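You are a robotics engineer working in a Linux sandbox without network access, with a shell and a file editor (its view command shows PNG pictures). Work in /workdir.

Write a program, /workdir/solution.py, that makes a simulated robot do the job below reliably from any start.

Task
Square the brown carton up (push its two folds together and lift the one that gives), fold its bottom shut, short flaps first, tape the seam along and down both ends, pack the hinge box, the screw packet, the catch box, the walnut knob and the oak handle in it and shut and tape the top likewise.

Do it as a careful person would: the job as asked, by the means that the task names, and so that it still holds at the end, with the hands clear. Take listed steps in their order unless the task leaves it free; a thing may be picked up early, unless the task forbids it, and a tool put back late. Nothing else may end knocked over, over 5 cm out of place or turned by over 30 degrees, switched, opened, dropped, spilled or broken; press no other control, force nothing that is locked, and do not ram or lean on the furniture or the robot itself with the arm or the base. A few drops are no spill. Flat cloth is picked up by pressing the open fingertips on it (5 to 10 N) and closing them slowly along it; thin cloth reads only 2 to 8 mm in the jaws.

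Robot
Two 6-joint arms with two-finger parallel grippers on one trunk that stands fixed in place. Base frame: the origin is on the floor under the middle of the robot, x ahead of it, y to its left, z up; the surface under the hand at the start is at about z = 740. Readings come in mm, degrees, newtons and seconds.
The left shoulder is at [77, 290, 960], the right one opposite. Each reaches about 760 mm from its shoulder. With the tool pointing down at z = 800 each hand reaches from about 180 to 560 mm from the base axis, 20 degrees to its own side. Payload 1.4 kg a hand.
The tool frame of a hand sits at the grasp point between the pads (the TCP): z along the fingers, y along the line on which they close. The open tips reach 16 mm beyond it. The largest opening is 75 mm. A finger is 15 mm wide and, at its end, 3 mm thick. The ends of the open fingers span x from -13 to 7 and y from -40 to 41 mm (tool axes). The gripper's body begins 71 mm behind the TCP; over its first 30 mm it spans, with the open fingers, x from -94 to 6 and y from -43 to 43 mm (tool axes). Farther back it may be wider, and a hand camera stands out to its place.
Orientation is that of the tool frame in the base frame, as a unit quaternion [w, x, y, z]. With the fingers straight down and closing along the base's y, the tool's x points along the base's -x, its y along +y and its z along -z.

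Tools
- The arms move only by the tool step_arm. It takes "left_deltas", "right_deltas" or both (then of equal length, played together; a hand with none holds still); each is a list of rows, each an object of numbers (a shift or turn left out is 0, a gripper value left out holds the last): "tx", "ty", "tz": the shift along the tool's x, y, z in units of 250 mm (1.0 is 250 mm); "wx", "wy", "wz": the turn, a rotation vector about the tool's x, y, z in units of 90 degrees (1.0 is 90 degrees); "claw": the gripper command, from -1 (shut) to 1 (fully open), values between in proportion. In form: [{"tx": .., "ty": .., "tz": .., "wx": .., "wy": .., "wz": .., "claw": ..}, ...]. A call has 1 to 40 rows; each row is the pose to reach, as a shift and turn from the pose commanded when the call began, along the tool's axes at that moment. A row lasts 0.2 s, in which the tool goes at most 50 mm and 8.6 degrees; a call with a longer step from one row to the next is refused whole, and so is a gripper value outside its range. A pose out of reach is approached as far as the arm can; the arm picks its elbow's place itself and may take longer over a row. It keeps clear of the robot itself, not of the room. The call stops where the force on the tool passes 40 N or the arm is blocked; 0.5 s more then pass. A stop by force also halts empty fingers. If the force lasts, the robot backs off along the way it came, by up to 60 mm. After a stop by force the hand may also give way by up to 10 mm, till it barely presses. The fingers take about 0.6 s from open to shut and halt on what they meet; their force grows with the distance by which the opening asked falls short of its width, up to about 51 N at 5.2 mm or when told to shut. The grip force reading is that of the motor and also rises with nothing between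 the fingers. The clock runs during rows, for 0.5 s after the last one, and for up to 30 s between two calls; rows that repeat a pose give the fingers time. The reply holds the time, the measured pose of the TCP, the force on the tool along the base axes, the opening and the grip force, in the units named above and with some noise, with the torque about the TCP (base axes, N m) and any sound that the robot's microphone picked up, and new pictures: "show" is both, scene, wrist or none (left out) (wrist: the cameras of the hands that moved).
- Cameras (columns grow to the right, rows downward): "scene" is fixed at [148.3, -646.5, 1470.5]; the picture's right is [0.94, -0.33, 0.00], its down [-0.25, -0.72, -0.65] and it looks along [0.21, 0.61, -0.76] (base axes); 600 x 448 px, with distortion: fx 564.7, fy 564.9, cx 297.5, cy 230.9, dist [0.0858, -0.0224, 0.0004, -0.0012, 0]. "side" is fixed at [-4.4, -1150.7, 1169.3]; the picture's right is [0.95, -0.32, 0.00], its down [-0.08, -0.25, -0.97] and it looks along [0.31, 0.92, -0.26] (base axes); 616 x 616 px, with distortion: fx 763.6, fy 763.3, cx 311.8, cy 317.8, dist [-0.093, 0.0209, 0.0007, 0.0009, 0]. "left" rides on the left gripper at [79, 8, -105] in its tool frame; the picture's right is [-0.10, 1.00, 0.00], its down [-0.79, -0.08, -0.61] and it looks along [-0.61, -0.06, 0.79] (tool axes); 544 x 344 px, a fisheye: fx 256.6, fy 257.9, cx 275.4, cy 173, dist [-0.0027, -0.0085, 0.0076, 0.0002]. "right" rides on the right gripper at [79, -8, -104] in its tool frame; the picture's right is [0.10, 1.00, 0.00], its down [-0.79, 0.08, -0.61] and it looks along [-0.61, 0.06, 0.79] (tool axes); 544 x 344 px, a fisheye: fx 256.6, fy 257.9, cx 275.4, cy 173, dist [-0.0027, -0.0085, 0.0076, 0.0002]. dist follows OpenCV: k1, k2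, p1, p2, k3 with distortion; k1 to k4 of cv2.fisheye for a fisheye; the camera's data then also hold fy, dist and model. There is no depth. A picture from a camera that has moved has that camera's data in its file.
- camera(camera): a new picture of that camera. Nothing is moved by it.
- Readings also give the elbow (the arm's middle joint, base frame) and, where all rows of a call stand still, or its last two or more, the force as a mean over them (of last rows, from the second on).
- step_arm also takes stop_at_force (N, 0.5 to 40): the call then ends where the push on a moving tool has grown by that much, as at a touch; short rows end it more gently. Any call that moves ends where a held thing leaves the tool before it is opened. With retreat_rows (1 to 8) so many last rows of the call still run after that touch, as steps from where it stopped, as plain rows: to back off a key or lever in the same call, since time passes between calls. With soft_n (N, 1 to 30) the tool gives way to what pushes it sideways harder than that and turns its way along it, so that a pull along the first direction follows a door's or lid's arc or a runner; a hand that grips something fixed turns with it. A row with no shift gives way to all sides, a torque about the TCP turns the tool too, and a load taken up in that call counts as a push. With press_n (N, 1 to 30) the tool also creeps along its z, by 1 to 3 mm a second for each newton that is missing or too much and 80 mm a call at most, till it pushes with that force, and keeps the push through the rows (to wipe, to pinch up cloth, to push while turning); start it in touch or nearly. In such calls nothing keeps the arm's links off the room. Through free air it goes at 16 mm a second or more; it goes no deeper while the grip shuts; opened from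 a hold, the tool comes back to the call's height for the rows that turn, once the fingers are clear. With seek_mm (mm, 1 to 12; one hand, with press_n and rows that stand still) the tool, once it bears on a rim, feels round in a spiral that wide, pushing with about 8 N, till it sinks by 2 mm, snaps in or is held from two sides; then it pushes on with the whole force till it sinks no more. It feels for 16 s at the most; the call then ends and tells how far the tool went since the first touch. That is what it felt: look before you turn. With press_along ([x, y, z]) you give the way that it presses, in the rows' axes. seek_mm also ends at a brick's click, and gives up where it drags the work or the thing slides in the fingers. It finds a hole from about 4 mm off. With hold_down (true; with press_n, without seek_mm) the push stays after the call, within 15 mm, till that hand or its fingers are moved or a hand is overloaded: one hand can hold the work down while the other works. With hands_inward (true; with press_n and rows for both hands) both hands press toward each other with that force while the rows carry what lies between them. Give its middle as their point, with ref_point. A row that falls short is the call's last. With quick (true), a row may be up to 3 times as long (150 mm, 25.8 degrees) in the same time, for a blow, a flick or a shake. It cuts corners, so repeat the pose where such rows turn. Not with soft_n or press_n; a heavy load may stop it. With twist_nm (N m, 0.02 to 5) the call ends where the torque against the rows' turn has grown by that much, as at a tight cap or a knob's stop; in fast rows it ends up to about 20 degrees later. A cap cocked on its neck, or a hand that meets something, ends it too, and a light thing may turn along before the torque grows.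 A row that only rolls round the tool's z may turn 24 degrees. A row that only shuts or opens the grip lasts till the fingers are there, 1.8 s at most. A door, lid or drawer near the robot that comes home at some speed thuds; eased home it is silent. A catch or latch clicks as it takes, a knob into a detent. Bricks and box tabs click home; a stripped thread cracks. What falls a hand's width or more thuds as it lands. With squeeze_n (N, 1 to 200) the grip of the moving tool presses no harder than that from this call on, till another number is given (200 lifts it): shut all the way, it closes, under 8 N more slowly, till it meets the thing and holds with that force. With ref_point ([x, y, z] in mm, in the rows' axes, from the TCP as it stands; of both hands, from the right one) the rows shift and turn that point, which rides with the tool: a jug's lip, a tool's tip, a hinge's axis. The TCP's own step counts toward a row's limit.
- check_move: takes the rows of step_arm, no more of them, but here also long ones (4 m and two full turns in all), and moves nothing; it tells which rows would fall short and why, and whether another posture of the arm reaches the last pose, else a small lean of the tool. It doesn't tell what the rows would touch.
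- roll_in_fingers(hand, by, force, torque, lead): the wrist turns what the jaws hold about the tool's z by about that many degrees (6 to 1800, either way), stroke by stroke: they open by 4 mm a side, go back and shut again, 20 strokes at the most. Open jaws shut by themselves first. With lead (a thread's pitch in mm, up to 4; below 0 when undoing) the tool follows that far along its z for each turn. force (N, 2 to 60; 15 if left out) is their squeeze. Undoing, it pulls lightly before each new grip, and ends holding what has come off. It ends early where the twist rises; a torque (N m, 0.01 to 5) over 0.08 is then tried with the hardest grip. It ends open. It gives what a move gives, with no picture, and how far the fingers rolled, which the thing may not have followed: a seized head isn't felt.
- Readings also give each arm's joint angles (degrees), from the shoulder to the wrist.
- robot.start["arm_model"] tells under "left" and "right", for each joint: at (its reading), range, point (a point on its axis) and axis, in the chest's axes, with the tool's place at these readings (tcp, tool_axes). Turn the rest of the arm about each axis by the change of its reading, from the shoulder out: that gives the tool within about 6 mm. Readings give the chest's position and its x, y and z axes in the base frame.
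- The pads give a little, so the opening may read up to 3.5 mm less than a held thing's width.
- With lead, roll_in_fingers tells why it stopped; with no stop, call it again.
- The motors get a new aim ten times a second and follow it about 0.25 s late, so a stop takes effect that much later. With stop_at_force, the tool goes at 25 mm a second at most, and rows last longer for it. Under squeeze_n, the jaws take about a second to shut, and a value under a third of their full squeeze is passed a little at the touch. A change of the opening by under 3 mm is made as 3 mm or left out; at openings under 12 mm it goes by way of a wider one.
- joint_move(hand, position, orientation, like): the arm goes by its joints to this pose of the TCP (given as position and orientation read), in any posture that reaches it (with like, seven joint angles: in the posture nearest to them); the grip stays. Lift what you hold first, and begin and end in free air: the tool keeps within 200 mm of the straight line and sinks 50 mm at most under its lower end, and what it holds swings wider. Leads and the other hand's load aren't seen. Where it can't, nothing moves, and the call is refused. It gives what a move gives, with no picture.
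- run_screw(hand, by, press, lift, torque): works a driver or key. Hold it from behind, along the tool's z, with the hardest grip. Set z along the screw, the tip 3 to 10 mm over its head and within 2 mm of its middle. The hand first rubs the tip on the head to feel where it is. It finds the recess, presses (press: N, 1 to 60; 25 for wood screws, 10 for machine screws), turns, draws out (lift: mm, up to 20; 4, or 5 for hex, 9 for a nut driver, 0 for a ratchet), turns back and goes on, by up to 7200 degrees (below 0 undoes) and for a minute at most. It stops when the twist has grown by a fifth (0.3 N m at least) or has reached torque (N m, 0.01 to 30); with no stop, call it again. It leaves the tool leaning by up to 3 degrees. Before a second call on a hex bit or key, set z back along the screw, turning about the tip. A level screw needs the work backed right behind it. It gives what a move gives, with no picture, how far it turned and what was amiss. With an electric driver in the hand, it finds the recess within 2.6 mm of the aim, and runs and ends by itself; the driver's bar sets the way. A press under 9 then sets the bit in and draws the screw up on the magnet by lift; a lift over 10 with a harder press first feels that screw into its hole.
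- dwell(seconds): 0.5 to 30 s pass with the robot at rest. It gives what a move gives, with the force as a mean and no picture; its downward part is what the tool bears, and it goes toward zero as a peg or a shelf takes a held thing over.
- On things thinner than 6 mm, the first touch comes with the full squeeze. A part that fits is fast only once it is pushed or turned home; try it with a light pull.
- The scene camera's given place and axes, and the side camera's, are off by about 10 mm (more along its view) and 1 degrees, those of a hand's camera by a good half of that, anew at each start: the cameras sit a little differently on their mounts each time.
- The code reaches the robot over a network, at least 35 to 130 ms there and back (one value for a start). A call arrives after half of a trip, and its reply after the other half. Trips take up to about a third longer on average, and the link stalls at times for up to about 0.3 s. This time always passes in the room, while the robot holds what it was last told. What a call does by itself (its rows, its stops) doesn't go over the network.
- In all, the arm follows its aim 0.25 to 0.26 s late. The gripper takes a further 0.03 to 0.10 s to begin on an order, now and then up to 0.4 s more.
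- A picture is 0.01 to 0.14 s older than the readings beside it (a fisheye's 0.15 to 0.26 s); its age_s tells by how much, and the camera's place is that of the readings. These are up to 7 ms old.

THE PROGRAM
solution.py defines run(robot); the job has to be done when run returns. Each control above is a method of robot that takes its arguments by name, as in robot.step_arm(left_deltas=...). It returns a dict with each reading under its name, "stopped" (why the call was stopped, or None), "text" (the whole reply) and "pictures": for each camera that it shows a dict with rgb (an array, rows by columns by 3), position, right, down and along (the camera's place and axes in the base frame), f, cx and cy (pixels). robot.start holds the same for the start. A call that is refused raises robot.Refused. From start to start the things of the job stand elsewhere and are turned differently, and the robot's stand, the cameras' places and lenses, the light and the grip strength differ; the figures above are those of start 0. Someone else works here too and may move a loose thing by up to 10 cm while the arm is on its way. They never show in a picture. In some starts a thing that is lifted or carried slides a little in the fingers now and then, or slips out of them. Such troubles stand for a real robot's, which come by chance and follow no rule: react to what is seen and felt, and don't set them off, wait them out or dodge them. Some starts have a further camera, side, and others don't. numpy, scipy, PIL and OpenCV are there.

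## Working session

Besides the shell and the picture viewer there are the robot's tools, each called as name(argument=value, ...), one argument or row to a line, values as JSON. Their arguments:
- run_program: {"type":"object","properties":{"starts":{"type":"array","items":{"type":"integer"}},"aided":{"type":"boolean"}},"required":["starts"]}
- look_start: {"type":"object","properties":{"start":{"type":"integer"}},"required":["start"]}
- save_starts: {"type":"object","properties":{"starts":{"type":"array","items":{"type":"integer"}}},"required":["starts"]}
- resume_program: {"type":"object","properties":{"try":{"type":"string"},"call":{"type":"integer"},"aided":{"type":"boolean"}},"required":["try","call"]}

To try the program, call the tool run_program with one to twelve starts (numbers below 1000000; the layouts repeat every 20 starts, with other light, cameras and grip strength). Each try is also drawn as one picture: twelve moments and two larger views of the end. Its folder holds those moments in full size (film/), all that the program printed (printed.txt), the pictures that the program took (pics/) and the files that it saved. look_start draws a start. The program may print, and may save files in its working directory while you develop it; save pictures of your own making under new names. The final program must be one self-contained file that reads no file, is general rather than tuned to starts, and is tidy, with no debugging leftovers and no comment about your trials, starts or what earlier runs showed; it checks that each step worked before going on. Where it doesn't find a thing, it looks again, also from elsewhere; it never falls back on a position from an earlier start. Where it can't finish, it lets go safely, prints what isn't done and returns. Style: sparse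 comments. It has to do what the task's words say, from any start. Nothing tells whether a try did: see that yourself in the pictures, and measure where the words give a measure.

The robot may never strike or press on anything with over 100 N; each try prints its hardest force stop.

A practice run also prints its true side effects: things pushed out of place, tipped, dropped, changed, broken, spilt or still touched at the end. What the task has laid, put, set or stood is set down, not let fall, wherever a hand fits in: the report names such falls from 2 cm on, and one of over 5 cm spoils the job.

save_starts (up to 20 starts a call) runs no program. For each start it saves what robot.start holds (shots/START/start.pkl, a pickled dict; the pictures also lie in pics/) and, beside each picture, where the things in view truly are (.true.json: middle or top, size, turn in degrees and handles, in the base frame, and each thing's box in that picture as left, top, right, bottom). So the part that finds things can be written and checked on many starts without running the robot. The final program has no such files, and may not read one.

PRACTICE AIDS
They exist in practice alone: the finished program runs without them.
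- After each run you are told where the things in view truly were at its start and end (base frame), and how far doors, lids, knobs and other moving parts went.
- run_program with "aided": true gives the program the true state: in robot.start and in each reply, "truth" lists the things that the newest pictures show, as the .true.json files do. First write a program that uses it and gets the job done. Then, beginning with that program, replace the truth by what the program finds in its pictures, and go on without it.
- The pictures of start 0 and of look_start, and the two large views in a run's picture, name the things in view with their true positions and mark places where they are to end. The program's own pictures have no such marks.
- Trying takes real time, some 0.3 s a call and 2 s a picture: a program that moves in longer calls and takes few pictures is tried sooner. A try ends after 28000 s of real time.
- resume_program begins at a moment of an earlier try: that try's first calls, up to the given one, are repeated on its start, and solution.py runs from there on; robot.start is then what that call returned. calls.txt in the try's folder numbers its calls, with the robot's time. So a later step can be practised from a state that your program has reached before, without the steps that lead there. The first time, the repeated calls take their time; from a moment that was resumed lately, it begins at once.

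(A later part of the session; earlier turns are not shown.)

resume_program(
  try="105_start130",
  call=101,
  aided=true,
)

```text
start 130: the program ran to its end; ended at 260 s after 30 calls; force stops 1, the hardest at 49 N; side effects: fit carton right is still touched; fit carton back is still touched; picture: runs/109_start130/film.png
truly, at the start (base frame, mm): brown carton middle [390.0, -185.0, 742.0], turned -111.0 degrees; hinge box middle [609.0, 149.0, 761.0], turned -39.0 degrees; brown carton inside top [350.0, -169.0, 808.0], turned -111.0 degrees; screw packet middle [562.0, 67.0, 763.0], turned -28.0 degrees; catch box middle [476.0, 125.0, 759.0], turned -35.0 degrees; walnut knob middle [517.0, 210.0, 765.0], turned -123.0 degrees; oak handle middle [420.0, 216.0, 760.0], turned -117.0 degrees; brown carton left bottom flap middle [329.0, -128.0, 748.0], turned to 0.0 degrees (shut 90.0, open 0.0); brown carton front bottom flap middle [314.0, -155.0, 742.0], turned to 0.0 degrees (shut 90.0, open 0.0); brown carton left wall middle [401.0, -157.0, 748.0], turned to 2.0 degrees (shut 90.0, open 0.0); brown carton back bottom flap middle [266.0, -276.0, 750.0], turned to 0.0 degrees (shut 90.0, open 0.0); brown carton left top flap middle [473.0, -185.0, 748.0], turned to 0.0 degrees (shut 90.0, open 0.0); brown carton back wall middle [342.0, -306.0, 750.0], turned to 178.0 degrees (shut 90.0, open 0.0); brown carton front top flap middle [465.0, -214.0, 742.0], turned to 0.0 degrees (shut 90.0, open 0.0); brown carton right bottom flap middle [259.0, -305.0, 744.0], turned to -0.0 degrees (shut 90.0, open 0.0); brown carton right wall middle [331.0, -334.0, 744.0], turned to 2.0 degrees (shut 90.0, open 0.0)
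truly, at the end (base frame, mm): brown carton middle [403.0, -196.0, 755.0], turned -108.0 degrees; hinge box middle [609.0, 149.0, 761.0], turned -39.0 degrees; brown carton inside top [366.0, -174.0, 822.0], turned -108.0 degrees; screw packet middle [562.0, 67.0, 763.0], turned -28.0 degrees; catch box middle [476.0, 125.0, 759.0], turned -35.0 degrees; walnut knob middle [517.0, 210.0, 765.0], turned -123.0 degrees; oak handle middle [420.0, 216.0, 760.0], turned -117.0 degrees; brown carton right wall middle [354.0, -347.0, 780.0], turned to 2.0 degrees (shut 90.0, open 0.0); brown carton back wall middle [364.0, -317.0, 782.0], turned to 178.0 degrees (shut 90.0, open 0.0); brown carton left wall middle [412.0, -167.0, 757.0], turned to 2.0 degrees (shut 90.0, open 0.0); brown carton right bottom flap middle [281.0, -323.0, 781.0], turned to 0.0 degrees (shut 90.0, open 0.0); brown carton right top flap middle [428.0, -370.0, 779.0], turned to 0.0 degrees (shut 90.0, open 0.0); brown carton back bottom flap middle [286.0, -292.0, 783.0], turned to 0.0 degrees (shut 90.0, open 0.0); brown carton back top flap middle [441.0, -342.0, 781.0], turned to 0.0 degrees (shut 90.0, open 0.0); brown carton left bottom flap middle [338.0, -143.0, 758.0], turned to -0.1 degrees (shut 90.0, open 0.0); brown carton left top flap middle [486.0, -190.0, 757.0], turned to -0.5 degrees (shut 90.0, open 0.0)
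truly, parts that move: brown carton left bottom flap turns from 90 (shut) to 0 (open) degrees: 0 at the start, -0.1 to 0 on the way, -0.1 at the end; brown carton front bottom flap turns from 90 (shut) to 0 (open) degrees: 0 at the start, 0 to 0.4 on the way, 0.4 at the end; brown carton left wall turns from 90 (shut) to 0 (open) degrees: 2 at the start, 2 to 45.4 on the way, 2 at the end; brown carton back bottom flap turns from 90 (shut) to 0 (open) degrees: 0 at the start, 0 to 0 on the way, 0 at the end; brown carton left top flap turns from 90 (shut) to 0 (open) degrees: 0 at the start, -0.5 to 0 on the way, -0.5 at the end; brown carton back wall turns from 90 (shut) to 0 (open) degrees: 178 at the start, 134.6 to 178 on the way, 178 at the end; brown carton front top flap turns from 90 (shut) to 0 (open) degrees: 0 at the start, 0 to 0.1 on the way, 0.1 at the end; brown carton right bottom flap turns from 90 (shut) to 0 (open) degrees: -0 at the start, -0 to -0 on the way, 0 at the end
FAILED 130 square the carton a move ended early: stopped in row 3 (right hand): the force
```

```bash
cd /workdir && cut -c1-200 runs/109_start130/log.txt | sed 's/bb.*lw/lw/' | head -20
```

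```text
101 ## square the carton 0
108 still there 0.87 0.78
110 floor -0.16 1.50 [-2.6  2.2  3.7] [-1.1 -2.8  7.3] 0.00 0.00
114 10 [-84.2  -1.2   0.6] [184.1  -5.3  51. ] [-9.   2.6  3.2] [9.7 1.  3.3] | C[395, -196, 742] y-107 t0 lw26 rw26 
116 20 [-80.9  -1.8   0.9] [175.9  -4.7  70.1] [-6.5 -2.6  0.5] [4.3 0.5 0.6] | C[394, -200, 742] y-107 t0 lw36 rw36 
118 29 [-80.2  -1.8   1. ] [171.   -3.2  85.8] [-5.6 -2.1  0.3] [4.8 0.  0.7] | C[394, -201, 747] y-107 t3 lw37 rw37 
120 39 [-80.2  -1.7   1.1] [165.3  -2.5  98. ] [-2.8 -2.9 -0.6] [3.9 0.8 0.7] | C[394, -200, 752] y-107 t6 lw37 rw37 
122 48 [-82.3  -0.7   0.8] [158.5  -0.9 108.4] [-2.9 -1.3  1.2] [6.9 1.1 1.3] | C[395, -198, 756] y-106 t9 lw37 rw37 
124 58 [-85.2   0.1   1.2] [147.8  -1.5 117.8] [-3.5  2.8  0.9] [11.1  1.6  5.4] | C[396, -194, 759] y-106 t10 lw40 rw40 
126 67 [-89.6  -0.3   0.2] [137.9  -1.2 127.1] [-4.8  1.1  3.6] [18.   0.7 11.1] | C[398, -190, 763] y-106 t12 lw41 rw41 
128 77 [-92.8  -0.3  -0.2] [125.1  -2.9 133.7] [-8.  -1.5  4.8] [31.   1.1 20.4] | C[398, -187, 764] y-106 t13 lw45 rw45 
129   > stopped in row 3 (right hand): the force on the tool passed its limit at 49 N (the readings are from after the stop); the commanded pose is now the measured one
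130 FAILED square the carton a move ended early: stopped in row 3 (right hand): the force on the tool passed its limit at 49 N (the readings are from after the stop); the commanded pose is now the mea
131 failed [[3.2, 3.3, 5.7], [0.02, -0.04, 0.0], [-0.2, 3.1, 7.9], [2.04, -1.03, 0.47]] | C[403, -196, 755] y-108 t8 lw2 rw2 
```

```bash
cd /workdir; ls; ls dev src; wc -l src/*.py; ls runs | tail -20
```

```text
__pycache__
dev
pics
runs
shots
solution.py
src
start0
v
dev:
__pycache__
b.sh
boxcov.py
crop.py
dry.py
ed.py
fake.py
final.py
first.pkl
fitk.py
guncov.py
guneval.py
job.py
kin.py
knobeval.py
l.sh
lib.py
main.py
mk.py
mont.py
off.py
pc.py
py
spy.py
src_079
src_089
src_100
src_105
sv.py
trace.py
unwrap.py
vis.py
zoom.py

src:
10_geometry.py
20_arm.py
30_view.py
40_fit.py
45_shapes.py
50_rig.py
60_survey.py
70_moves.py
80_job.py
    68 src/10_geometry.py
    83 src/20_arm.py
   187 src/30_view.py
   113 src/40_fit.py
   164 src/45_shapes.py
   279 src/50_rig.py
   370 src/60_survey.py
   148 src/70_moves.py
   805 src/80_job.py
  2217 total
100_start129
101_start126
102_start121
103_start121
104_start121
105_start125
105_start130
105_start131
105_start132
105_start133
105_start134
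105_start135
105_start136
105_start137
105_start138
105_start139
106_start130
107_start130
108_start130
109_start130
```

```bash
cd /workdir; sed -n 1,420p src/80_job.py
```

```text
# ---------------------------------------------------------------- the job

NEAR_RISE = 32


class Job:
    def __init__(self, robot):
        self.rig = Rig(robot)
        self.survey = Survey(self.rig)
        self.gun_home = self.gun_grip = self.taken_at = None
        self.taped, self.freshly_taped, self.wariness = set(), False, 0
        self.unpacked = list(FITTINGS)

    @property
    def box(self):
        return Box(*self.survey.box[:3], 0 if self.survey.form.lying else self.survey.form.rim)

    def spare(self, paths, *touched, load=None, other=None, also=()):
        solids = [*self.rig.obstacles("table", *touched), solid(0 * Z, -2e3, 2e3, -2e3, 2e3, -500, -14), *also]
        return min(self.rig.ease(hand, aim, solids, load, other) for hand, path in paths.items() for aim in path)

    def choose(self, options, spare, enough=12):
        """The first option with enough room to spare, else the roomiest. A step that has failed asks for more."""
        best = None
        for option in options:
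            room = spare(option)
            if room >= enough + self.wariness:
                return option, room
            if best is None or room > best[1]:
                best = option, room
        return best

    def approach(self, **aims):
        self.rig.travel(**aims)
        self.survey.confirm_carton()

    def first_look(self):
        self.survey.calibrate()
        self.survey.find_gun()
        self.survey.find_fittings()

    # ------------------------------------------------------------ where to work

    def room_to_work(self, box):
        """Room to spare in all that is still to be done to the box where it stands."""
        rig, load = self.rig, WORK_GRIP.load
        room = min(self.spare(both(box.short, (-35, 52, 20), (38, -36), (11, -36, 17)), "carton"),
                   self.spare(both(box.long, (90, 52), (23, 6)), "carton"))
        if room < -10:
            return room
        gun = [box.roll(WORK_GRIP, *step) for step in ((130, -45, 90), (-116, 5, 35), (-108, -46, NEAR_RISE), (-108, -46, 62))]
        sides = rim_of(placed(box, block(-95, 95, -65, 65, 20, 20)), 5)
        room = min(room, self.spare({"right": gun}, "carton", "gun", load=load),
                   distances(sides, rig.obstacles("table", "carton", "board")).min() - 30,
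                   distances(sides - 16 * Z, rig.obstacles("table", "carton")).min())
        for hold, step in ((box.straddle(5), (45, 17, 74)), (box.hold(0, 48, 4), (-30, 15, 52)),
                           (box.hold(45, 8, 4), (-90, 12, 39))):
            beside = rig.spheres("right", rig.posture("right", box.roll(WORK_GRIP, *step)), 22, load)
            room = min(room, self.spare({"left": [hold]}, "carton", other=beside))
        if box.rim == UPRIGHT.rim and self.unpacked:
            packing = [box.inside(*step) for step in ((58, -13, -58, 19), (-57, -13, -65, -5), (-15, -13, 105, 20))]
            room = min(room, self.spare({"left": packing}, "carton"))
        return room

    def workplace(self, form):
        spots = [Box(x, y, yaw, form.rim) for x in range(370, 460, 20) for y in range(-180, -10, 20) for yaw in (-44, -48)]
        box, room = self.choose(spots, self.room_to_work, np.inf)
        LOG("workplace", box, room)
        return box

    def cramped(self):
        room = self.room_to_work(self.box)
        LOG("room to work", room)
        return room < 4 and room < self.room_to_work(self.workplace(self.survey.form)) - 8

    def move_box(self):
        goal, raised = self.workplace(self.survey.form), np.flatnonzero(abs(self.survey.box[4:]) < 15)
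        if len(raised) and len(self.unpacked) == len(FITTINGS):
            self.drag(goal, raised)
        else:
            self.carry(goal, goal.rim - 22)

    def drag(self, goal, flaps):
        """Pull the empty box along the table by one of its flaps."""
        rig, stations = self.rig, [Box(*between) for between in np.linspace(self.box, goal, 5)]

        def spare(option):
            hand, *hold = option
            return self.spare({hand: [box.by_flap(*hold, up, 50) for box in stations for up in (35, 95)]}, "carton")

        (hand, *hold), room = self.choose(itertools.product(HANDS, flaps, (0, 180), (15, 35)), spare, 25)
        LOG("drag", hand, *hold, room)
        self.survey.park(HANDS[hand == "left"])
        self.approach(**{hand: stations[0].by_flap(*hold, 95, 50)})
        rig.glide(**{hand: stations[0].by_flap(*hold, opening=50)})
        if rig.grip(hand, 0, 25) < 1:
            raise Failed("the flap is not between the fingers")
        rig.glide(step=8, **{hand: [box.by_flap(*hold) for box in stations]})
        rig.grip(hand, 50)
        rig.glide(**{hand: goal.by_flap(*hold, 95, 50)})
        self.survey.find_box(self.survey.form, np.r_[goal[:3], self.survey.box[3:]])

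    def carry(self, goal, height):
        self.bear(self.box._replace(rim=height), goal._replace(rim=height),
                  [(0, 25, 40), (0, 0, 15), (0, 0), (0, 0, 0, 6), (0, 12, 0, 6)],
                  [(0, 12, 0, 6), (0, -1, 0, 6), (0, 0), (0, 15, 40)])
        self.survey.find_box(self.survey.form, np.r_[goal[:3], self.survey.box[3:]])

    def bear(self, box, goal, taking, leaving):
        """Take the box by its end walls between both hands, bring it to a goal and leave it there."""
        stations = [Box(*between) for between in np.linspace(box, goal, 4)[1:-1]]
        steps = [*itertools.product([box], taking), *itertools.product(stations, leaving[:1]),
                 *itertools.product([goal], leaving)]
        stances = sorted(itertools.product((60, 75, 45, 30), range(-60, 61, 15)),
                         key=lambda stance: abs(stance[0] - 60) + abs(stance[1]))

        def core(place):
            return bounds(place, self.survey.form.shape(np.r_[place[:3], 0, np.maximum(self.survey.box[4:], 0)]), -12)

        def spare(hand, stance):
            return min(self.spare({hand: [place.end(hand, stance, *step)]}, "carton", also=[core(place)])
                       for place, step in steps)

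        chosen = {hand: self.choose(stances, functools.partial(spare, hand), 6)[0] for hand in HANDS}
        LOG("bear", *[(stance, round(spare(hand, stance))) for hand, stance in chosen.items()])
        first, *rest = ({hand: place.end(hand, chosen[hand], *step) for hand in HANDS} for place, step in steps)
        self.approach(**first)
        for aims in rest:
            self.rig.glide(step=7, **aims)

    # ------------------------------------------------------------ squaring up

    def room_to_square(self, flat, *without):
        left, right = Fold("left", flat), Fold("right", flat)
        poses = {"left": [left.outside(18, 0), left.outside(18, 50), left.squeeze(0, 28)],
                 "right": [right.outside(18, 0), right.outside(18, 50), right.squeeze(0, 28), right.squeeze(90, 5),
                           right.squeeze(138, 0, 6, 36, 108, 10)]}
        swept = rim_of(placed(flat, block(-125, 224, -114, 114, 4, 4)[4:5]), 8)
        room = distances(swept, self.rig.obstacles("table", "carton", *without)).min() - 5
        pinch = Box(*flat, 0).pinch(-20, -102, 132, 45, 35, 60)
        return room if room < 0 else min(room, self.spare(poses, "carton", *without),
                                         self.spare({"left": [pinch, pinch.backed(50)]}, "carton") - 8)

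    def squaring_place(self, *without):
        """The nearest place with room to square the carton even if it is slid a little amiss."""
        spots = [vec(x, y, yaw) for x in range(360, 450, 20) for y in range(-190, -50, 20) for yaw in range(-104, -70, 8)]

        def spare(spot):
            room = self.room_to_square(spot, *without)
            return room - 50 if room < 0 else min(room, self.room_to_square(spot + (14, 0, -4), *without) + 10)

        return self.choose(sorted(spots, key=lambda spot: norm((spot - self.survey.flat) * (1, 1, 2))), spare, 13)

    def place_flat(self):
        self.survey.find_flat()
        for least in (6, -2, -2):
            LOG("room to square", self.room_to_square(self.survey.flat))
            if self.room_to_square(self.survey.flat) >= least:
                break
            self.slide_flat()

    def slide_flat(self):
        """Slide the flat carton between both hands to where they have room to square it."""
        rig, flat = self.rig, self.survey.flat
        goal, room = self.squaring_place()
        if room < 6 and room < self.squaring_place("gun")[1] - 3:
            self.shift_gun(self.survey.gun + np.r_[110 * heading(self.survey.wall[2])[0], 0])
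            goal, room = self.squaring_place()
        LOG("flat goal", goal, room)
        stances = sorted(itertools.product((30, 15, 42, 0, -15), range(-45, 46, 15), (0, -40, 40, -80, 80)),
                         key=lambda stance: abs(stance[0] - 30) + abs(stance[1]) + abs(stance[2]))

        def spare(fold):
            return self.spare({fold.hand: [fold.outside(14, 0), fold.outside(14, 50),
                                           fold._replace(flat=goal).outside(14, 0)]}, "carton")

        folds = [self.choose([Fold(hand, flat, 2, *stance) for stance in stances], spare, 10) for hand in HANDS]
        LOG("stances", [(*fold[3:], round(room)) for fold, room in folds])
        folds = self.reach_folds([fold for fold, _ in folds], 14)
        self.squeeze(folds, (0, 0), (0, 6))
        rig.glide(step=8, **{fold.hand: [fold._replace(flat=spot).squeeze(0, 6) for spot in np.linspace(flat, goal, 5)]
                             + [fold._replace(flat=goal).outside(*step) for step in ((8, 3), (14, 50))] for fold in folds})
        rig.room["carton"], self.survey.flat = [bounds(goal, flat_shape(goal))], goal
        self.survey.find_flat()

    def reach_folds(self, folds, gap):
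        self.approach(**{fold.hand: fold.outside(gap, 50) for fold in folds})
        felt = self.rig.settle(**{fold.hand: fold.outside(gap, 4) for fold in folds})
        folds = [fold._replace(floor=felt[fold.hand].point[2] - TABLE) for fold in folds]
        LOG("floor", *[fold.floor for fold in folds], *self.rig.force.values(), *self.rig.opening.values())
        if max(fold.floor for fold in folds) > 10:
            raise Failed("the fingertips did not reach the table beside the carton")
        self.rig.glide(step=5, **{fold.hand: fold.outside(gap - 4, 2 - SIDE[fold.hand]) for fold in folds})
        return folds

    def squeeze(self, folds, *steps):
        """Gives the way from the left fingertips to the right ones, in the carton's axes."""
        self.rig.glide(step=6, spin=2, **{fold.hand: [fold.squeeze(*step) for step in steps] for fold in folds})
        return (self.rig.where("right").point - self.rig.where("left").point) @ turn(Z, folds[0].flat[2])

    def lift_fold(self, folds, up):
        """Push the folds together, `up` mm over the table, and lift. Pushed off its crease, a fold stays locked."""
        before = self.squeeze(folds, (0, 0, up), (0, 10, up))
        PEEK("push", up, before, self.rig.where("right").point[2] - TABLE - folds[1].floor, *self.rig.force.values())
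        for force, rise in ((18, 1), (25, 4), (30, 8)):
            if before[0] < 308:
                return False
            before = self.squeeze(folds, (0, force, up + rise))
            PEEK("push", force, before, *self.rig.force.values())
        rising = (0, 29, up + 13), (8, 22), (12, 19), (17, 16), (23, 14), (30, 12)
        after = self.squeeze(folds, *rising)
        PEEK("thirty", norm(before) - norm(after), after, *self.rig.force.values())
        if 4 < norm(before) - norm(after) < 20:
            return True
        self.squeeze(folds, (15, 10), (0, 6))
        return False

    def unlock(self):
        """Get the flat carton's fold to give; gives the steps that raise it farther."""
        for up in (4.5, 6.5, 2.5, 8, 5):
            self.place_flat()
            folds = self.reach_folds([Fold(hand, self.survey.flat) for hand in HANDS], 18)
            if self.lift_fold(folds, up):
                return folds, [*((angle, 410 / angle) for angle in (40, 50, 60, 70, 80, 86)),
                               *((86, 4, 3, opening, 130, 1) for opening in (12, 24, 36))]
            self.back_off()
        raise Failed("the carton's fold did not give")

    def regain_fold(self):
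        """Set the open jaws astride a fold that has sprung part of the way back; gives the steps that raise it."""
        skew = self.survey.box[3]
        flat, start = np.r_[self.box.at(HALF_WIDTH * heading(skew)[0][1], 0, 0)[:2], self.box.yaw], max(90 + skew, 4)
        folds = self.reach_folds([Fold(hand, flat) for hand in HANDS], 18)
        self.squeeze(folds, (start, 0, -8, 36, 148), (start, 0, -8, 36))
        return folds, [(angle, 3 + min(410 / angle, 14), -8, 36) for angle in np.linspace(start, 86, 9)]

    def square(self):
        """Raise the end wall, then bend it well past upright so that it springs back square."""
        rig = self.rig
        folds, rising = self.regain_fold() if self.survey.form else self.unlock()
        left, right = folds
        self.survey.expect(SLEEVE, np.r_[left.flat, -5, np.zeros(4)])
        try:
            self.squeeze(folds, *rising)
        except Failed:
            self.squeeze(folds, (40, 4), (20, 4), (0, 0), (0, 0, 3, 0, 150))
            raise
        self.squeeze(folds, (88, 4, 3, 36, 120, 2), (92, 4, 3, 36, 108, 5), (100, 3, 4, 36, 106, 9))
        PEEK("cradle", rig.force["right"])
        rig.glide(step=25, left=[left.outside(25, 20), left.outside(60, 80), left._replace(across=-40).outside(125, 120)])
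        rig.glide(step=6, right=[right.squeeze(angle, 0, 6, 36, 108, 10) for angle in (110, 120, 130, 138)])
        rig.wait(6)
        PEEK("over", rig.force["right"])
        rig.glide(step=8, right=[*(right.squeeze(angle, 0, 6, 36, 108, 3) for angle in range(130, 80, -10)),
                                 right.squeeze(76, 0, 18, 36, 112), right.aim(150, 190, opening=36)])
        self.survey.find_box()

    def back_off(self):
        """Draw both hands back and up, or else away from the robot and from each other."""
        rig = self.rig
        for hand in HANDS:
            here, other = rig.where(hand), rig.other_arm(hand)
            back = -here.axes[:, 2]
            shifts = 40 * back + 45 * Z, 70 * back, 50 * Z, 25 * back, vec(40, 0, 40), vec(0, 40 * SIDE[hand], 40), 0 * Z

            def spare(shift):
                return min(rig.ease(hand, here.moved(share * shift), rig.room["body"], rig.load[hand], other)
                           for share in (0.5, 1))

            rig.glide(**{hand: [here, here.moved(self.choose(shifts, spare, 0)[0])]})

    # ------------------------------------------------------------ standing the box up and turning it over

    def upend(self):
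        """Pinch the lying box's upper flap, tip it into line with the jaws, lift, and set it down at the workplace."""
        form = INVERTED if self.survey.form == SLEEVE else UPRIGHT
        rig, goal = self.rig, self.workplace(form)
        height = form.rim + FLAP - 12

        def path(option):
            pitch, swing, along = option
            box, (skew, _, _, flap, _) = self.box, self.survey.box[3:]
            top, edge = 2 * HALF_WIDTH * heading(skew)[1], (FLAP - 12) * heading(flap)[0]
            grasp = box.pinch(along + top[0] / 2, -WALL / 2 - edge[0], top[1] + 2 - edge[1], pitch, swing, 60)
            along += top[0] / 2
            between, diagonal = Box(*np.mean([box, goal], axis=0)[:3], 0), vec(top[1], height - 2, 0)
            landing = [turn(Z, tilt) @ diagonal + vec(-top[1] / 2 - tilt / 2, -form.rim, 0) for tilt in (20, 13, 6, 0)]
            return [grasp.backed(50), grasp, box.pinch(along, -77, diagonal @ heading(25)[0], 65, swing),
                    box.pinch(along, -60, norm(diagonal) + 10, 55, swing),
                    between.pinch(along, 10, norm(diagonal) + 14, 8, swing),
                    goal.pinch(along, landing[0][0], landing[0][1] + 18, 3, swing),
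                    *(goal.pinch(along, across, up, 3, swing) for across, up, _ in landing)]

        options = list(itertools.product((55, 45), (35, 50), (-20, 0)))
        option, room = self.choose(options, lambda option: self.spare({"left": path(option)}, "carton"), 16)
        LOG("pinch", option, room)
        if room < 12:
            self.carry(self.lying_place(), 95)
            option, room = self.choose(options, lambda option: self.spare({"left": path(option)}, "carton"), 16)
        before, grasp, in_line, *way = path(option)
        self.survey.park("right")
        self.approach(left=before)
        rig.glide(left=grasp)
        rig.grip("left", 0, 25)
        PEEK("pinched", rig.opening["left"], rig.force["left"])
        if rig.opening["left"] < 1:
            raise Failed("the flap is not between the fingers")
        rig.load["left"] = Load(2.5)
        self.survey.expect(form, np.r_[goal[:3], self.survey.box[3:]])
        rig.glide(step=7, rest=5, left=in_line)
        PEEK("in line", rig.opening["left"], rig.force["left"])
        rig.glide(step=15, spin=4, left=way[:3])
        PEEK("hang", rig.opening["left"], rig.force["left"])
        rig.glide(step=8, left=way[3:])
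        PEEK("down", rig.opening["left"], rig.force["left"])
        rig.release("left", 50)
        rig.glide(step=20, left=way[-1]._replace(opening=50).backed(70))
        self.survey.find_box()

    def lying_place(self):
        """Where the lying box clears the placard and its flap is easy to pinch."""
        reach = self.survey.form.rim - WALL / 2

        def spare(box):
            corners = np.array([box.at(along, reach, 0) for along in (-95, 0, 95)])
            return min(self.spare({"left": [box.pinch(0, -102, 132, 45, 35, 60).backed(50)]}, "carton"),
                       distances(corners, self.rig.room["placard"]).min())

        return self.choose([Box(x, -110, -88, 0) for x in range(420, 350, -10)], spare, 30)[0]

    def tip_over(self):
        """Lift the taped box by two off-centre points, so that it swings onto its side."""
        goal = self.lying_place()
        self.bear(self.box._replace(rim=0), goal,
                  [(-38, 123, 40), (-38, 100, 18), (-38, 100), (-38, 100, 0, 6), (0, 154, 0, 6)],
                  [(-16, 154, 0, 6), (-16, 103, 0, 6), (-16, 103), (-16, 120, 40)])
        self.survey.find_box(ON_ITS_SIDE, np.r_[goal[:3], np.zeros(5)])

    # ------------------------------------------------------------ flaps

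    def fold_short_flaps(self):
        """Fold both in at once, and crease them by closing the jaws on wall and flap."""
        rig, box = self.rig, self.box
        self.approach(left=box.short("left", -50, 100, 20), right=box.short("right", -45, 52, 20, across=-110))
        rig.glide(step=20, **both(box.short, (-38, 52, 20)))
        PEEK("ready", *rig.force.values())
        rig.glide(step=10, **both(box.short, (0, 48, 30, 2), (20, 42, 50, 5, 2), (35, 30, 65, 3, 5), (42, 8, 75, 0, 6),
                                  (40, -15, 75, -2, 5), (38, -36, 75, -4, 4)))
        PEEK("in", *rig.force.values())
        closest, squeeze = ((11, -36, 17), 200) if self.survey.form == INVERTED else ((19, -36, 22), 24)
        rig.glide(rest=3, squeeze=squeeze, **both(box.short, (39, -36, 45), (26, -36, 32), closest))
        rig.wait(6)
        PEEK("pliers", *rig.force.values(), *rig.opening.values())
        rig.glide(rest=3, **both(box.short, (42, -34)))
        rig.glide(**both(box.short, (38, 26, 70), (-30, 40, 20)))
        rig.glide(step=25, left=box.short("left", -50, 100, 20), right=box.short("right", -45, 45, 20, across=-130))
        self.survey.box[[5, 7]] = 90
        self.survey.find_box()

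    def fold_long_flaps(self):
        """Both at once, so that the box stays put; one that is folded already is held flat for the other."""
        rig, box = self.rig, self.box
        folded = {"left": self.survey.box[6] > 33, "right": self.survey.box[4] > 33}
        paths = both(box.long, (95, 50), (68, 52, 1), (58, 51, 5, 1), (50, 48, 6, 2), (40, 44, 6, 4), (33, 39, 5, 6),
                     (27, 28, 4, 8), (24, 18, 2, 10), (23, 6, 0, 12))
        self.approach(left=box.long("left", 115, 60), right=box.long("right", 130, 60))
        for first in sorted(set(folded.values()), reverse=True):
            rig.glide(step=8, **{hand: paths[hand] for hand in HANDS if folded[hand] == first})
        rig.wait(6)
        PEEK("pressed", *[box.local(rig.where(hand).point) for hand in HANDS], *rig.force.values())
        rig.glide(step=15, **both(box.long, (45, 55), (100, 75)))
        self.survey.box[[4, 6]] = 50
        self.survey.find_box()
        if max(self.survey.box[4::2]) < 33:
            self.fold_short_flaps()

    # ------------------------------------------------------------ the tape gun

    def take_gun(self, grip):
        rig, survey = self.rig, self.survey
        for _ in range(4):
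            before = survey.gun
            rig.travel(right=grip.aim(before, 90, 60))
            state, agreement, _ = match_gun([rig.look("right")], before, 24, before[3:])
            if agreement < 0.5:
                survey.find_gun()
            else:
                survey.note_gun(state)
                if norm(state[:2] - before[:2]) < 12:
                    break
        rig.glide(step=15, right=[grip.aim(survey.gun, up, 60) for up in (50, 0)])
        held = rig.grip("right", 0, 200)
        LOG("gun held", rig.opening["right"], rig.force["right"])
        if not 17 < held < abs(grip.axes[:, 1]) @ (0, 22, 32) + 5:
            raise Failed("the gun's handle is not between the fingers")
        if self.gun_home is None:
            self.gun_home = survey.gun
        rig.load["right"], self.gun_grip = grip.load, grip
        del rig.room["gun"]

    def lay_gun(self, state):
        rig, grip = self.rig, self.gun_grip
        for up in (17, 12, 8, 4, 1):
            rig.glide(step=8, right=grip.aim(state, up))
            if rig.force["right"][2] > 6:
                break
        LOG("gun laid", up, rig.force["right"])
        rig.load["right"] = None
        rig.glide(right=grip.aim(state, up))
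        rig.grip("right", 60)
        rig.glide(step=20, right=grip.aim(state, 90, 60))
        self.survey.note_gun(state)

    def shift_gun(self, goal):
        """Lay the gun at a goal, or as far toward it as one grip allows."""
        rig, survey = self.rig, self.survey

        def way(shares):
```

```bash
cd /workdir; sed -n 420,805p src/80_job.py
```

```text
        def way(shares):
            change = np.r_[shares[0] * (goal[:2] - survey.gun[:2]), shares[1] * wrap(goal[2] - survey.gun[2]), 0]
            return np.linspace(survey.gun, survey.gun + change, 5)

        def spare(option):
            states, grip = way(option[0]), option[1]
            return min(self.spare({"right": [grip.aim(state, up, 60) for state in states[::4] for up in (0, 90)]}, "gun"),
                       self.spare({"right": [grip.aim(state, 30) for state in states[2:]]}, "gun", load=grip.load),
                       rig.ease("right", grip.aim(survey.gun, 0, 30), rig.room["gun"][1:]) + 8)

        options = itertools.product(((1, 1), (1, 0.5), (0.5, 0.5)), [grip.from_above(survey.gun) for grip in SHIFTING_GRIPS])
        (shares, grip), room = self.choose(options, lambda option: min(spare(option), 99 if min(option[0]) == 1 else 1))
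        LOG("shift", goal, room, shares, grip.axes[:, 2])
        if room < 0:
            self.swing_gun()
        else:
            self.take_gun(grip)
            states = way(shares)
            rig.glide(step=8, right=[grip.aim(state, 30) for state in states])
            self.lay_gun(states[-1])

    def swing_gun(self):
        """Turn a gun that cannot be gripped as it lies, till its handle points toward the arm."""
        rig, gun = self.rig, self.survey.gun
        wanted = wrap(azimuth(placed(gun, 0 * Z) - SHOULDER["right"]) - gun[2])
        angles = np.sign(wanted) * vec(np.clip(abs(wanted) - 10, 25, 70), 30, -70, -30)

        def spare(option):
            poses = swinging_poses(gun, *option)
            return min(self.spare({"right": poses[:2]}), self.spare({"right": poses[2:]}, "gun", also=rig.room["gun"][1:2]))

        options = itertools.product(angles, (-100, -70), (20, 32, 44, 8, 56), (0, -25, 25), (0, -80, 80))
        option, room = self.choose(options, spare, 4)
        LOG("swing", vec(*option), room)
        first, *rest = swinging_poses(gun, *option)
        rig.travel(right=first)
        rig.glide(step=7, right=rest)
        self.survey.note_gun(gun + (0, 0, option[0], 0))
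        self.survey.find_gun()

    def gun_place(self, gun, poses):
        """The nearest way for the gun to rest in which the hand has room for its poses on it."""
        solids = self.rig.obstacles("table", "gun")

        def spare(state):
            return min(self.spare({"right": poses(state)}, "gun"),
                       *((distances(on_gun([*state[:3], roll], GUN_BALLS[:, :3]), solids) - GUN_BALLS[:, 3]).min() - 20
                         for roll in {0, state[3]}))

        origins = [gun] if self.gun_home is None else [gun, np.r_[self.gun_home[:2], gun[2:]]]
        states = [origin + change for origin in origins
                  for change in itertools.product(range(-90, 61, 30), (0, -25, 25), range(-180, 180, 5), [0])]
        goal, room = self.choose(sorted(states, key=lambda state: norm((state - gun) * (0.5, 0.5, 1, 1))), spare, 18)
        return gun if spare(gun) > min(4, room - 8) else goal

    def right_gun(self):
        """Roll a gun that has fallen the wrong way up by a quarter turn toward its plate."""
        rig, survey = self.rig, self.survey
        self.take_gun(ROLLING_GRIP.from_above(survey.gun))
        _, *rolling, back, up = rolling_poses(survey.gun)
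        rig.load["right"] = None
        rig.glide(step=6, right=rolling)
        rig.grip("right", back.opening)
        rig.glide(right=[back, up])
        survey.find_gun()

    def hold_flaps_down(self):
        rig, box, angle = self.rig, self.box, min(self.survey.box[4::2])
        span = np.clip(2 * FLAP * (1 - heading(angle)[0][1]) + 24, 50, 75)
        steps = [(50, 0, span), (28, 4, 50), (15, 10, 44)] if angle < 70 else [(4, 0)]
        self.approach(left=box.straddle(80, 0, span))
        rig.glide(step=8, left=[*(box.straddle(*step) for step in (*steps, (5, 17))), box.straddle(5, 20, push=2.5)])
        if abs(box.local(rig.where("left").point)[2] - 4) > 14:
            raise Failed("the flaps do not lie flat under the fingers")

    def roll(self, *steps, step=8):
        return self.rig.glide(step=step, spin=4, right=[self.box.roll(WORK_GRIP, *values) for values in steps])

    def roller(self):
        return self.box.local(self.rig.where("right", WORK_GRIP.local(ROLLER)).point)

    def start_tape(self):
        """Stick the tape's end on the far wall and roll it up over the edge."""
        self.rig.travel(right=self.box.roll(WORK_GRIP, 150, -20, 90, across=-30))
        for push in (-6, -8, -10):
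            self.roll((130, -46, 90), step=15)
            self.roll((110, -46, 90, push))
            TAPE(self, "press")
            if self.roller()[0] < 92:
                raise Failed("the carton gave way to the gun")
            if "rip" in self.roll((110, -30, 90, push), (110, -5, 88, push + 2)):
                break
        else:
            raise Failed("the tape's end did not stick")
        for up in range(10, 40, 6):
            TAPE(self, "wall")
            self.roll((107, up, 84, -2.5))
            if self.roller()[0] < 99 and self.roller()[2] > 9:
                break
        self.roll((92, max(up, 18), 80, -2, 1), (80, 17, 77, -2, 7), (55, 17, 74, -2, 12))
        TAPE(self, "top")
        if self.roller()[0] > 72 or abs(self.roller()[2] - 15) > 9:
            raise Failed("the gun's roller did not come up onto the seam")

    def run_tape(self):
        """Roll along the seam and over the near edge, the left hand changing its hold while the gun stands."""
        rig, box = self.rig, self.box
        rig.glide(step=20, left=[box.straddle(3, along=-36), box.straddle(30, along=-45, across=20),
                                 box.hold(-30, 60, 35, swing=35), box.hold(0, 48, 25)])
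        rig.glide(step=8, left=box.hold(0, 48, 4, 14))
        steer = 0
        for along in (25, -6, -37, -68):
            steer -= 0.7 * self.roller()[1]
            self.roll((along, 15, 60 + along / 4, -2, 10, steer), step=10)
            LOG("seam", self.roller(), steer)
        TAPE(self, "passed")
        rig.glide(step=10, left=[box.hold(0, 48, 25), box.hold(45, 8, 25), box.hold(45, 8, 4, 14),
                                 box.hold(45, 8, 4, 18, push=-2.5)])
        self.roll((-95, 12, 38, -2, 6, steer / 2), step=6)
        for along in range(-104, -150, -5):
            self.roll((along, 5, 35, 0, 2), step=6)
            if self.roller()[2] < 6:
                break

    def finish_tape(self):
        """Roll down the near wall, then tilt the gun till its blade cuts."""
        box = self.box
        self.roll((-108, -2, 34, 1, 2), (-108, -8, NEAR_RISE, 4, 2), (-108, -12, NEAR_RISE, 7, 2),
                  (-108, -41, NEAR_RISE, 7, 2), step=6)
        TAPE(self, "down")
        for rise in (60, 66, 72, 77):
            if "snap" in self.roll((-108, -42, rise, 6, 2)):
                break
        self.survey.box[4:], self.freshly_taped = 90, True
        self.roll((-140, -42, 55))
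        self.rig.glide(step=25, left=[box.hold(45, 25, 30), box.hold(-10, 150, 80, swing=25)])
        self.roll((-130, 50, 60), (60, 50, 70, 0, 0, -80), step=25)

    def low_way(self, gun):
        """Level poses just over the table, from where the gun lies to where it can be stood up by the box."""
        def way(spot):
            goal = (*spot[::-1], gun[2] + wrap(self.box.yaw + 195 - gun[2]), 0)
            return [WORK_GRIP.aim(state, 30) for state in np.linspace(gun, goal, 9)]

        spots = itertools.product(range(-400, -621, -20), (400, 370))
        spot, room = self.choose(spots, lambda spot: self.spare({"right": way(spot)[1:]}, "gun", load=WORK_GRIP.load), 25)
        LOG("low way", spot, room)
        return way(spot) if room > 5 else way(spot)[:1]

    def tape(self):
        rig = self.rig
        self.take_gun(WORK_GRIP)
        rig.glide(right=self.low_way(self.survey.gun))
        self.hold_flaps_down()
        self.start_tape()
        self.run_tape()
        self.finish_tape()
        place = self.gun_place(self.gun_home, taking_poses)
        way = self.low_way(place)
        rig.travel(right=way[-1].moved(20 * Z))
        rig.glide(right=way[::-1])
        self.lay_gun(place)

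    def smooth_end(self):
        """Wipe a loose end of tape down the near wall while the other hand backs the box."""
        box, stance = self.box, (60, 0)
        self.approach(left=box.end("left", stance, 0, 60, 10), right=box.end("right", stance, -10, 10, 45))
        self.rig.glide(step=8, right=[box.end("right", stance, -10, -25, gap) for gap in (20, 0)])
        strokes = (15, 6, 0), (-8, 6, 0), (-10, 0, 3), (-55, 0, 3), (-55, 0, 0), (-30, 40, 0)
        self.rig.glide(step=6, left=[box.end("left", stance, 0, *stroke) for stroke in strokes],
                       right=[box.end("right", stance, -10, -25, gap * (gap > 10), force) for _, gap, force in strokes])

    def check_tape(self):
        survey = self.survey
        survey.find_box()
        seam, near_end = survey.tape_seen(self.box)
        if seam and not near_end:
            self.smooth_end()
            survey.find_box()
            seam, near_end = survey.tape_seen(self.box)
        if seam and near_end and min(survey.box[4:]) > 55:
            self.taped.add(survey.form)
            survey.box[4:] = 90
        self.freshly_taped = False

    # ------------------------------------------------------------ packing

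    def grasp_of(self, fitting, state):
        """The fingertips' aim, how far the jaws have to be turned off the fitting's sides, and the room to spare."""
        width, (yaws, height, beyond) = fitting.size[1], fitting.holds(state[2])
        az = azimuth(placed(state, 0 * Z) - SHOULDER["left"])

        def aim(option):
            yaw, tilt, sway, askew = option
            point = placed(state, (max(state[3], 0) + height) * Z)
            point -= (not askew) * fitting.lead * heading(yaw)[0]
            return Aim(point, turn(heading(yaw + askew)[0], sway) @ lean(yaw + askew, tilt),
                       min(width + 26 - abs(sway) / 4 + abs(askew), 75)).backed(-beyond)

        def spare(option):
            path = {"left": [aim(option), aim(option).backed(45).moved(25 * Z)]}
            reach = self.spare(path, "board", *(other.name for other in FITTINGS))
            return reach - 50 if reach < 8 else min(reach, self.spare(path, fitting.name, "board") + 5)

        options = sorted(itertools.product(yaws, range(-12, 61, 8), range(-18, 19, 6), range(-28, 29, 14)), key=lambda option:
                         abs(vec(wrap(option[0] - az), option[1] - fitting.tilt, *option[2:])) @ (0.05, 1, 3, 10))
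        option, room = self.choose(options, spare, 8)
        LOG("grasp", fitting.name, vec(*option), room)
        return aim(option), option[3], room

    def find_next(self):
        """A fitting that fell from over the open box and is nowhere round it lies inside."""
        fitting = self.unpacked[0]
        self.survey.park("right")
        if found := self.survey.find_again(fitting):
            self.unpacked[0] = found
        elif (abs(self.box.local(self.survey.last_seen[fitting.name])[:2]) < (HALF_LENGTH + 30, HALF_WIDTH + 30)).all():
            self.unpacked.pop(0)

    def pick(self, fitting):
        """Take a fitting up and give its corners in tool axes. One that is held askew is only turned where it lies."""
        rig, survey, (_, width, height) = self.rig, self.survey, fitting.size
        state = survey.fittings.pop(fitting)
        rig.travel(left=self.grasp_of(fitting, state)[0].backed(45).moved(25 * Z)._replace(opening=75))
        state = survey.confirm_fitting(fitting, state)
        grasp, askew, _ = self.grasp_of(fitting, state)
        rig.glide(left=[grasp.backed(35), grasp])
        held = rig.grip("left", 0, 15)
        LOG("held", held, rig.force["left"])
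        if not 10 < held < max(width, height) + 8 + abs(askew):
            raise Failed(f"the {fitting.name} is not between the fingers")
        if askew:
            az = azimuth(grasp.point - SHOULDER["left"])
            angle = wrap(az + 90 - azimuth(grasp.axes[:, 1]))
            turned = grasp._replace(axes=turn(Z, angle) @ grasp.axes, opening=0).moved(-12 * heading(az)[0])
            rig.glide(left=[grasp._replace(opening=0).moved(6 * Z), turned.moved(6 * Z), turned])
            rig.release("left", grasp.opening)
            rig.glide(left=rig.last["left"].backed(45).moved(25 * Z))
            return None
        del rig.room[fitting.name]
        corners = (fitting.shape(state).reshape(-1, 3) - grasp.tcp) @ grasp.axes
        cover = np.array([[x * (fitting.size[0] - width) / 2, 0, 15, width / 2 + 8] for x in (-1, 0, 1)])
        rig.load["left"], self.taken_at = Load(held, 1, 15 * Z, cover), grasp._replace(opening=0)
        rig.glide(step=20, left=self.taken_at.backed(30).moved(50 * Z))
        return corners

    def pack(self):
        """Pack the next fitting that has room round it for the fingers."""
        rig, box, seen = self.rig, self.box, self.survey.fittings
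        fitting = self.choose(filter(seen.__contains__, self.unpacked), lambda it: self.grasp_of(it, seen[it])[2], 4)[0]
        self.unpacked.sort(key=fitting.__ne__)

        def inside(*place):
            aims = {sway: box.inside(*place, sway, fitting.tilt) for sway in range(max(fitting.along // 4, -12), 45)}
            return aims[max(aims, key=lambda sway: min(rig.ease("left", aims[sway], rig.room["body"]), 20) - sway / 3)]

        self.survey.park("right")
        if (corners := self.pick(fitting)) is None:
            return
        slot = vec(fitting.along, fitting.across, 8 - box.rim)
        place = slot + 20 * Z
        for _ in range(2):
            aim = inside(*place)
            spots = box.local(aim.point + corners @ aim.axes.T)
            place += slot - (spots[:, 0].mean(), slot[1], spots[:, 2].min())
        way = [inside(-15, -13, 112), inside(0.3 * place[0] - 5, 0.5 * place[1] - 6, 45),
               aim.moved(box.at(*place) - aim.point + 40 * Z)]
        self.approach(left=way[0])
        try:
            rig.glide(step=15, left=way[1:])
            for down in (16, 24, 30, 35, 40):
                rig.glide(step=5, left=way[2].moved(-down * Z))
                LOG("lower", down, box.local(rig.where("left", 0 * Z).point) - place, rig.force["left"])
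                if rig.force["left"][2] > 6:
                    break
            rig.release("left", rig.opening["left"] + 10)
        except Slipped:
            pass
        finally:
            rig.glide(step=20, left=[aim._replace(opening=rig.asked["left"]) for aim in way[::-1]])
        self.unpacked.remove(fitting)
        self.taken_at = None
        self.survey.find_box()
        ITEMS(self)

    # ------------------------------------------------------------ the whole job

    def next_step(self):
        """What the things' state, as last seen, calls for: a name and an action."""
        survey = self.survey
        if "board" not in self.rig.room:
            return "look round", self.first_look
        if survey.lost:
            return "find the carton again", self.recover
        if survey.gun[3]:
            return self.turning_step(rolling_poses) or ("right the tape gun", self.right_gun)
        if survey.form is None or survey.form == SLEEVE and survey.box[3] < -22:
            return "square the carton", self.square
        end = "top" if INVERTED in self.taped else "bottom"
        if self.freshly_taped:
            return f"check the {end} tape", self.check_tape
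        if survey.form.lying:
            return f"turn the {end} up", self.upend
        if survey.form == INVERTED and end == "top":
            return "tip the carton over", self.tip_over
        if survey.form in self.taped:
            if norm(survey.gun[:2] - self.gun_home[:2]) > 20 or abs(wrap(survey.gun[2] - self.gun_home[2])) > 10:
                return "put the tape gun back", functools.partial(self.shift_gun, self.gun_home)
            return None
        if self.cramped():
            return f"make room at the {end}", self.move_box
        if end == "top" and self.unpacked:
            fitting = self.unpacked[0]
            if fitting not in survey.fittings:
                return f"find the {fitting.name}", self.find_next
            return f"pack the {fitting.name}", self.pack
        if min(survey.box[5::2]) < 40:
            return f"fold the short {end} flaps", self.fold_short_flaps
        if min(survey.box[4::2]) < 33:
            return f"fold the long {end} flaps", self.fold_long_flaps
        return self.turning_step(taking_poses) or (f"tape the {end}", self.tape)

    def turning_step(self, poses):
        place = self.gun_place(self.survey.gun, poses)
        return place is not self.survey.gun and ("turn the tape gun", functools.partial(self.shift_gun, place))

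    def let_go(self):
        """Put back whatever is held and draw the hands back."""
        rig, taken_at = self.rig, self.taken_at
        if rig.load["right"]:
            self.back_off()
            self.survey.park("left")
            rig.travel(right=self.gun_grip.aim(self.survey.gun, 90))
            self.lay_gun(self.survey.gun)
        if taken_at and rig.load["left"]:
            rig.travel(left=taken_at.backed(30).moved(50 * Z))
            rig.glide(step=8, left=taken_at)
        if taken_at:
            self.survey.last_seen[self.unpacked[0].name], self.taken_at = placed(rig.where("left").point, 0 * Z), None
        for hand in HANDS:
            if rig.load[hand] or rig.opening[hand] > rig.asked[hand] + 1.5:
                rig.release(hand, min(rig.opening[hand] + 20, 75))
        self.back_off()

    def recover(self):
        self.let_go()
        self.survey.identify()
        if "gun" not in self.rig.room:
            self.survey.find_gun()

    def work(self):
        survey, tries, failures = self.survey, collections.Counter(), collections.Counter()
        while step := self.next_step():
            name, action = step
            tries[name] += 1
            if tries[name] > 25 or failures[name] > 6:
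                raise Failed(f"could not {name}")
            MARK(self, name)
            before, self.wariness = {survey.form: survey.box}, 5 * failures[name]
            try:
                action()
            except (Failed, ValueError) as failure:
                FAIL(name, failure)
                failures[name] += 1
                survey.lost = survey.lost or {**before, survey.form: survey.box}
        for hand in HANDS:
            survey.park(hand)

    def left_to_do(self):
        parts = {"square the carton": self.survey.form is None,
                 "shut and tape the bottom": INVERTED not in self.taped,
                 **{f"pack the {fitting.name}": True for fitting in self.unpacked},
                 "shut and tape the top": UPRIGHT not in self.taped}
        return [part for part, undone in parts.items() if undone] or ["put the tape gun back and clear the hands"]


def run(robot):
    job = Job(robot)
    try:
        job.work()
    except Exception as failure:
        print(f"Stopped: {failure}. Not done: {', '.join(job.left_to_do())}.")
        with contextlib.suppress(Failed):
            job.let_go()
    else:
        print("The carton is packed and taped.")
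```

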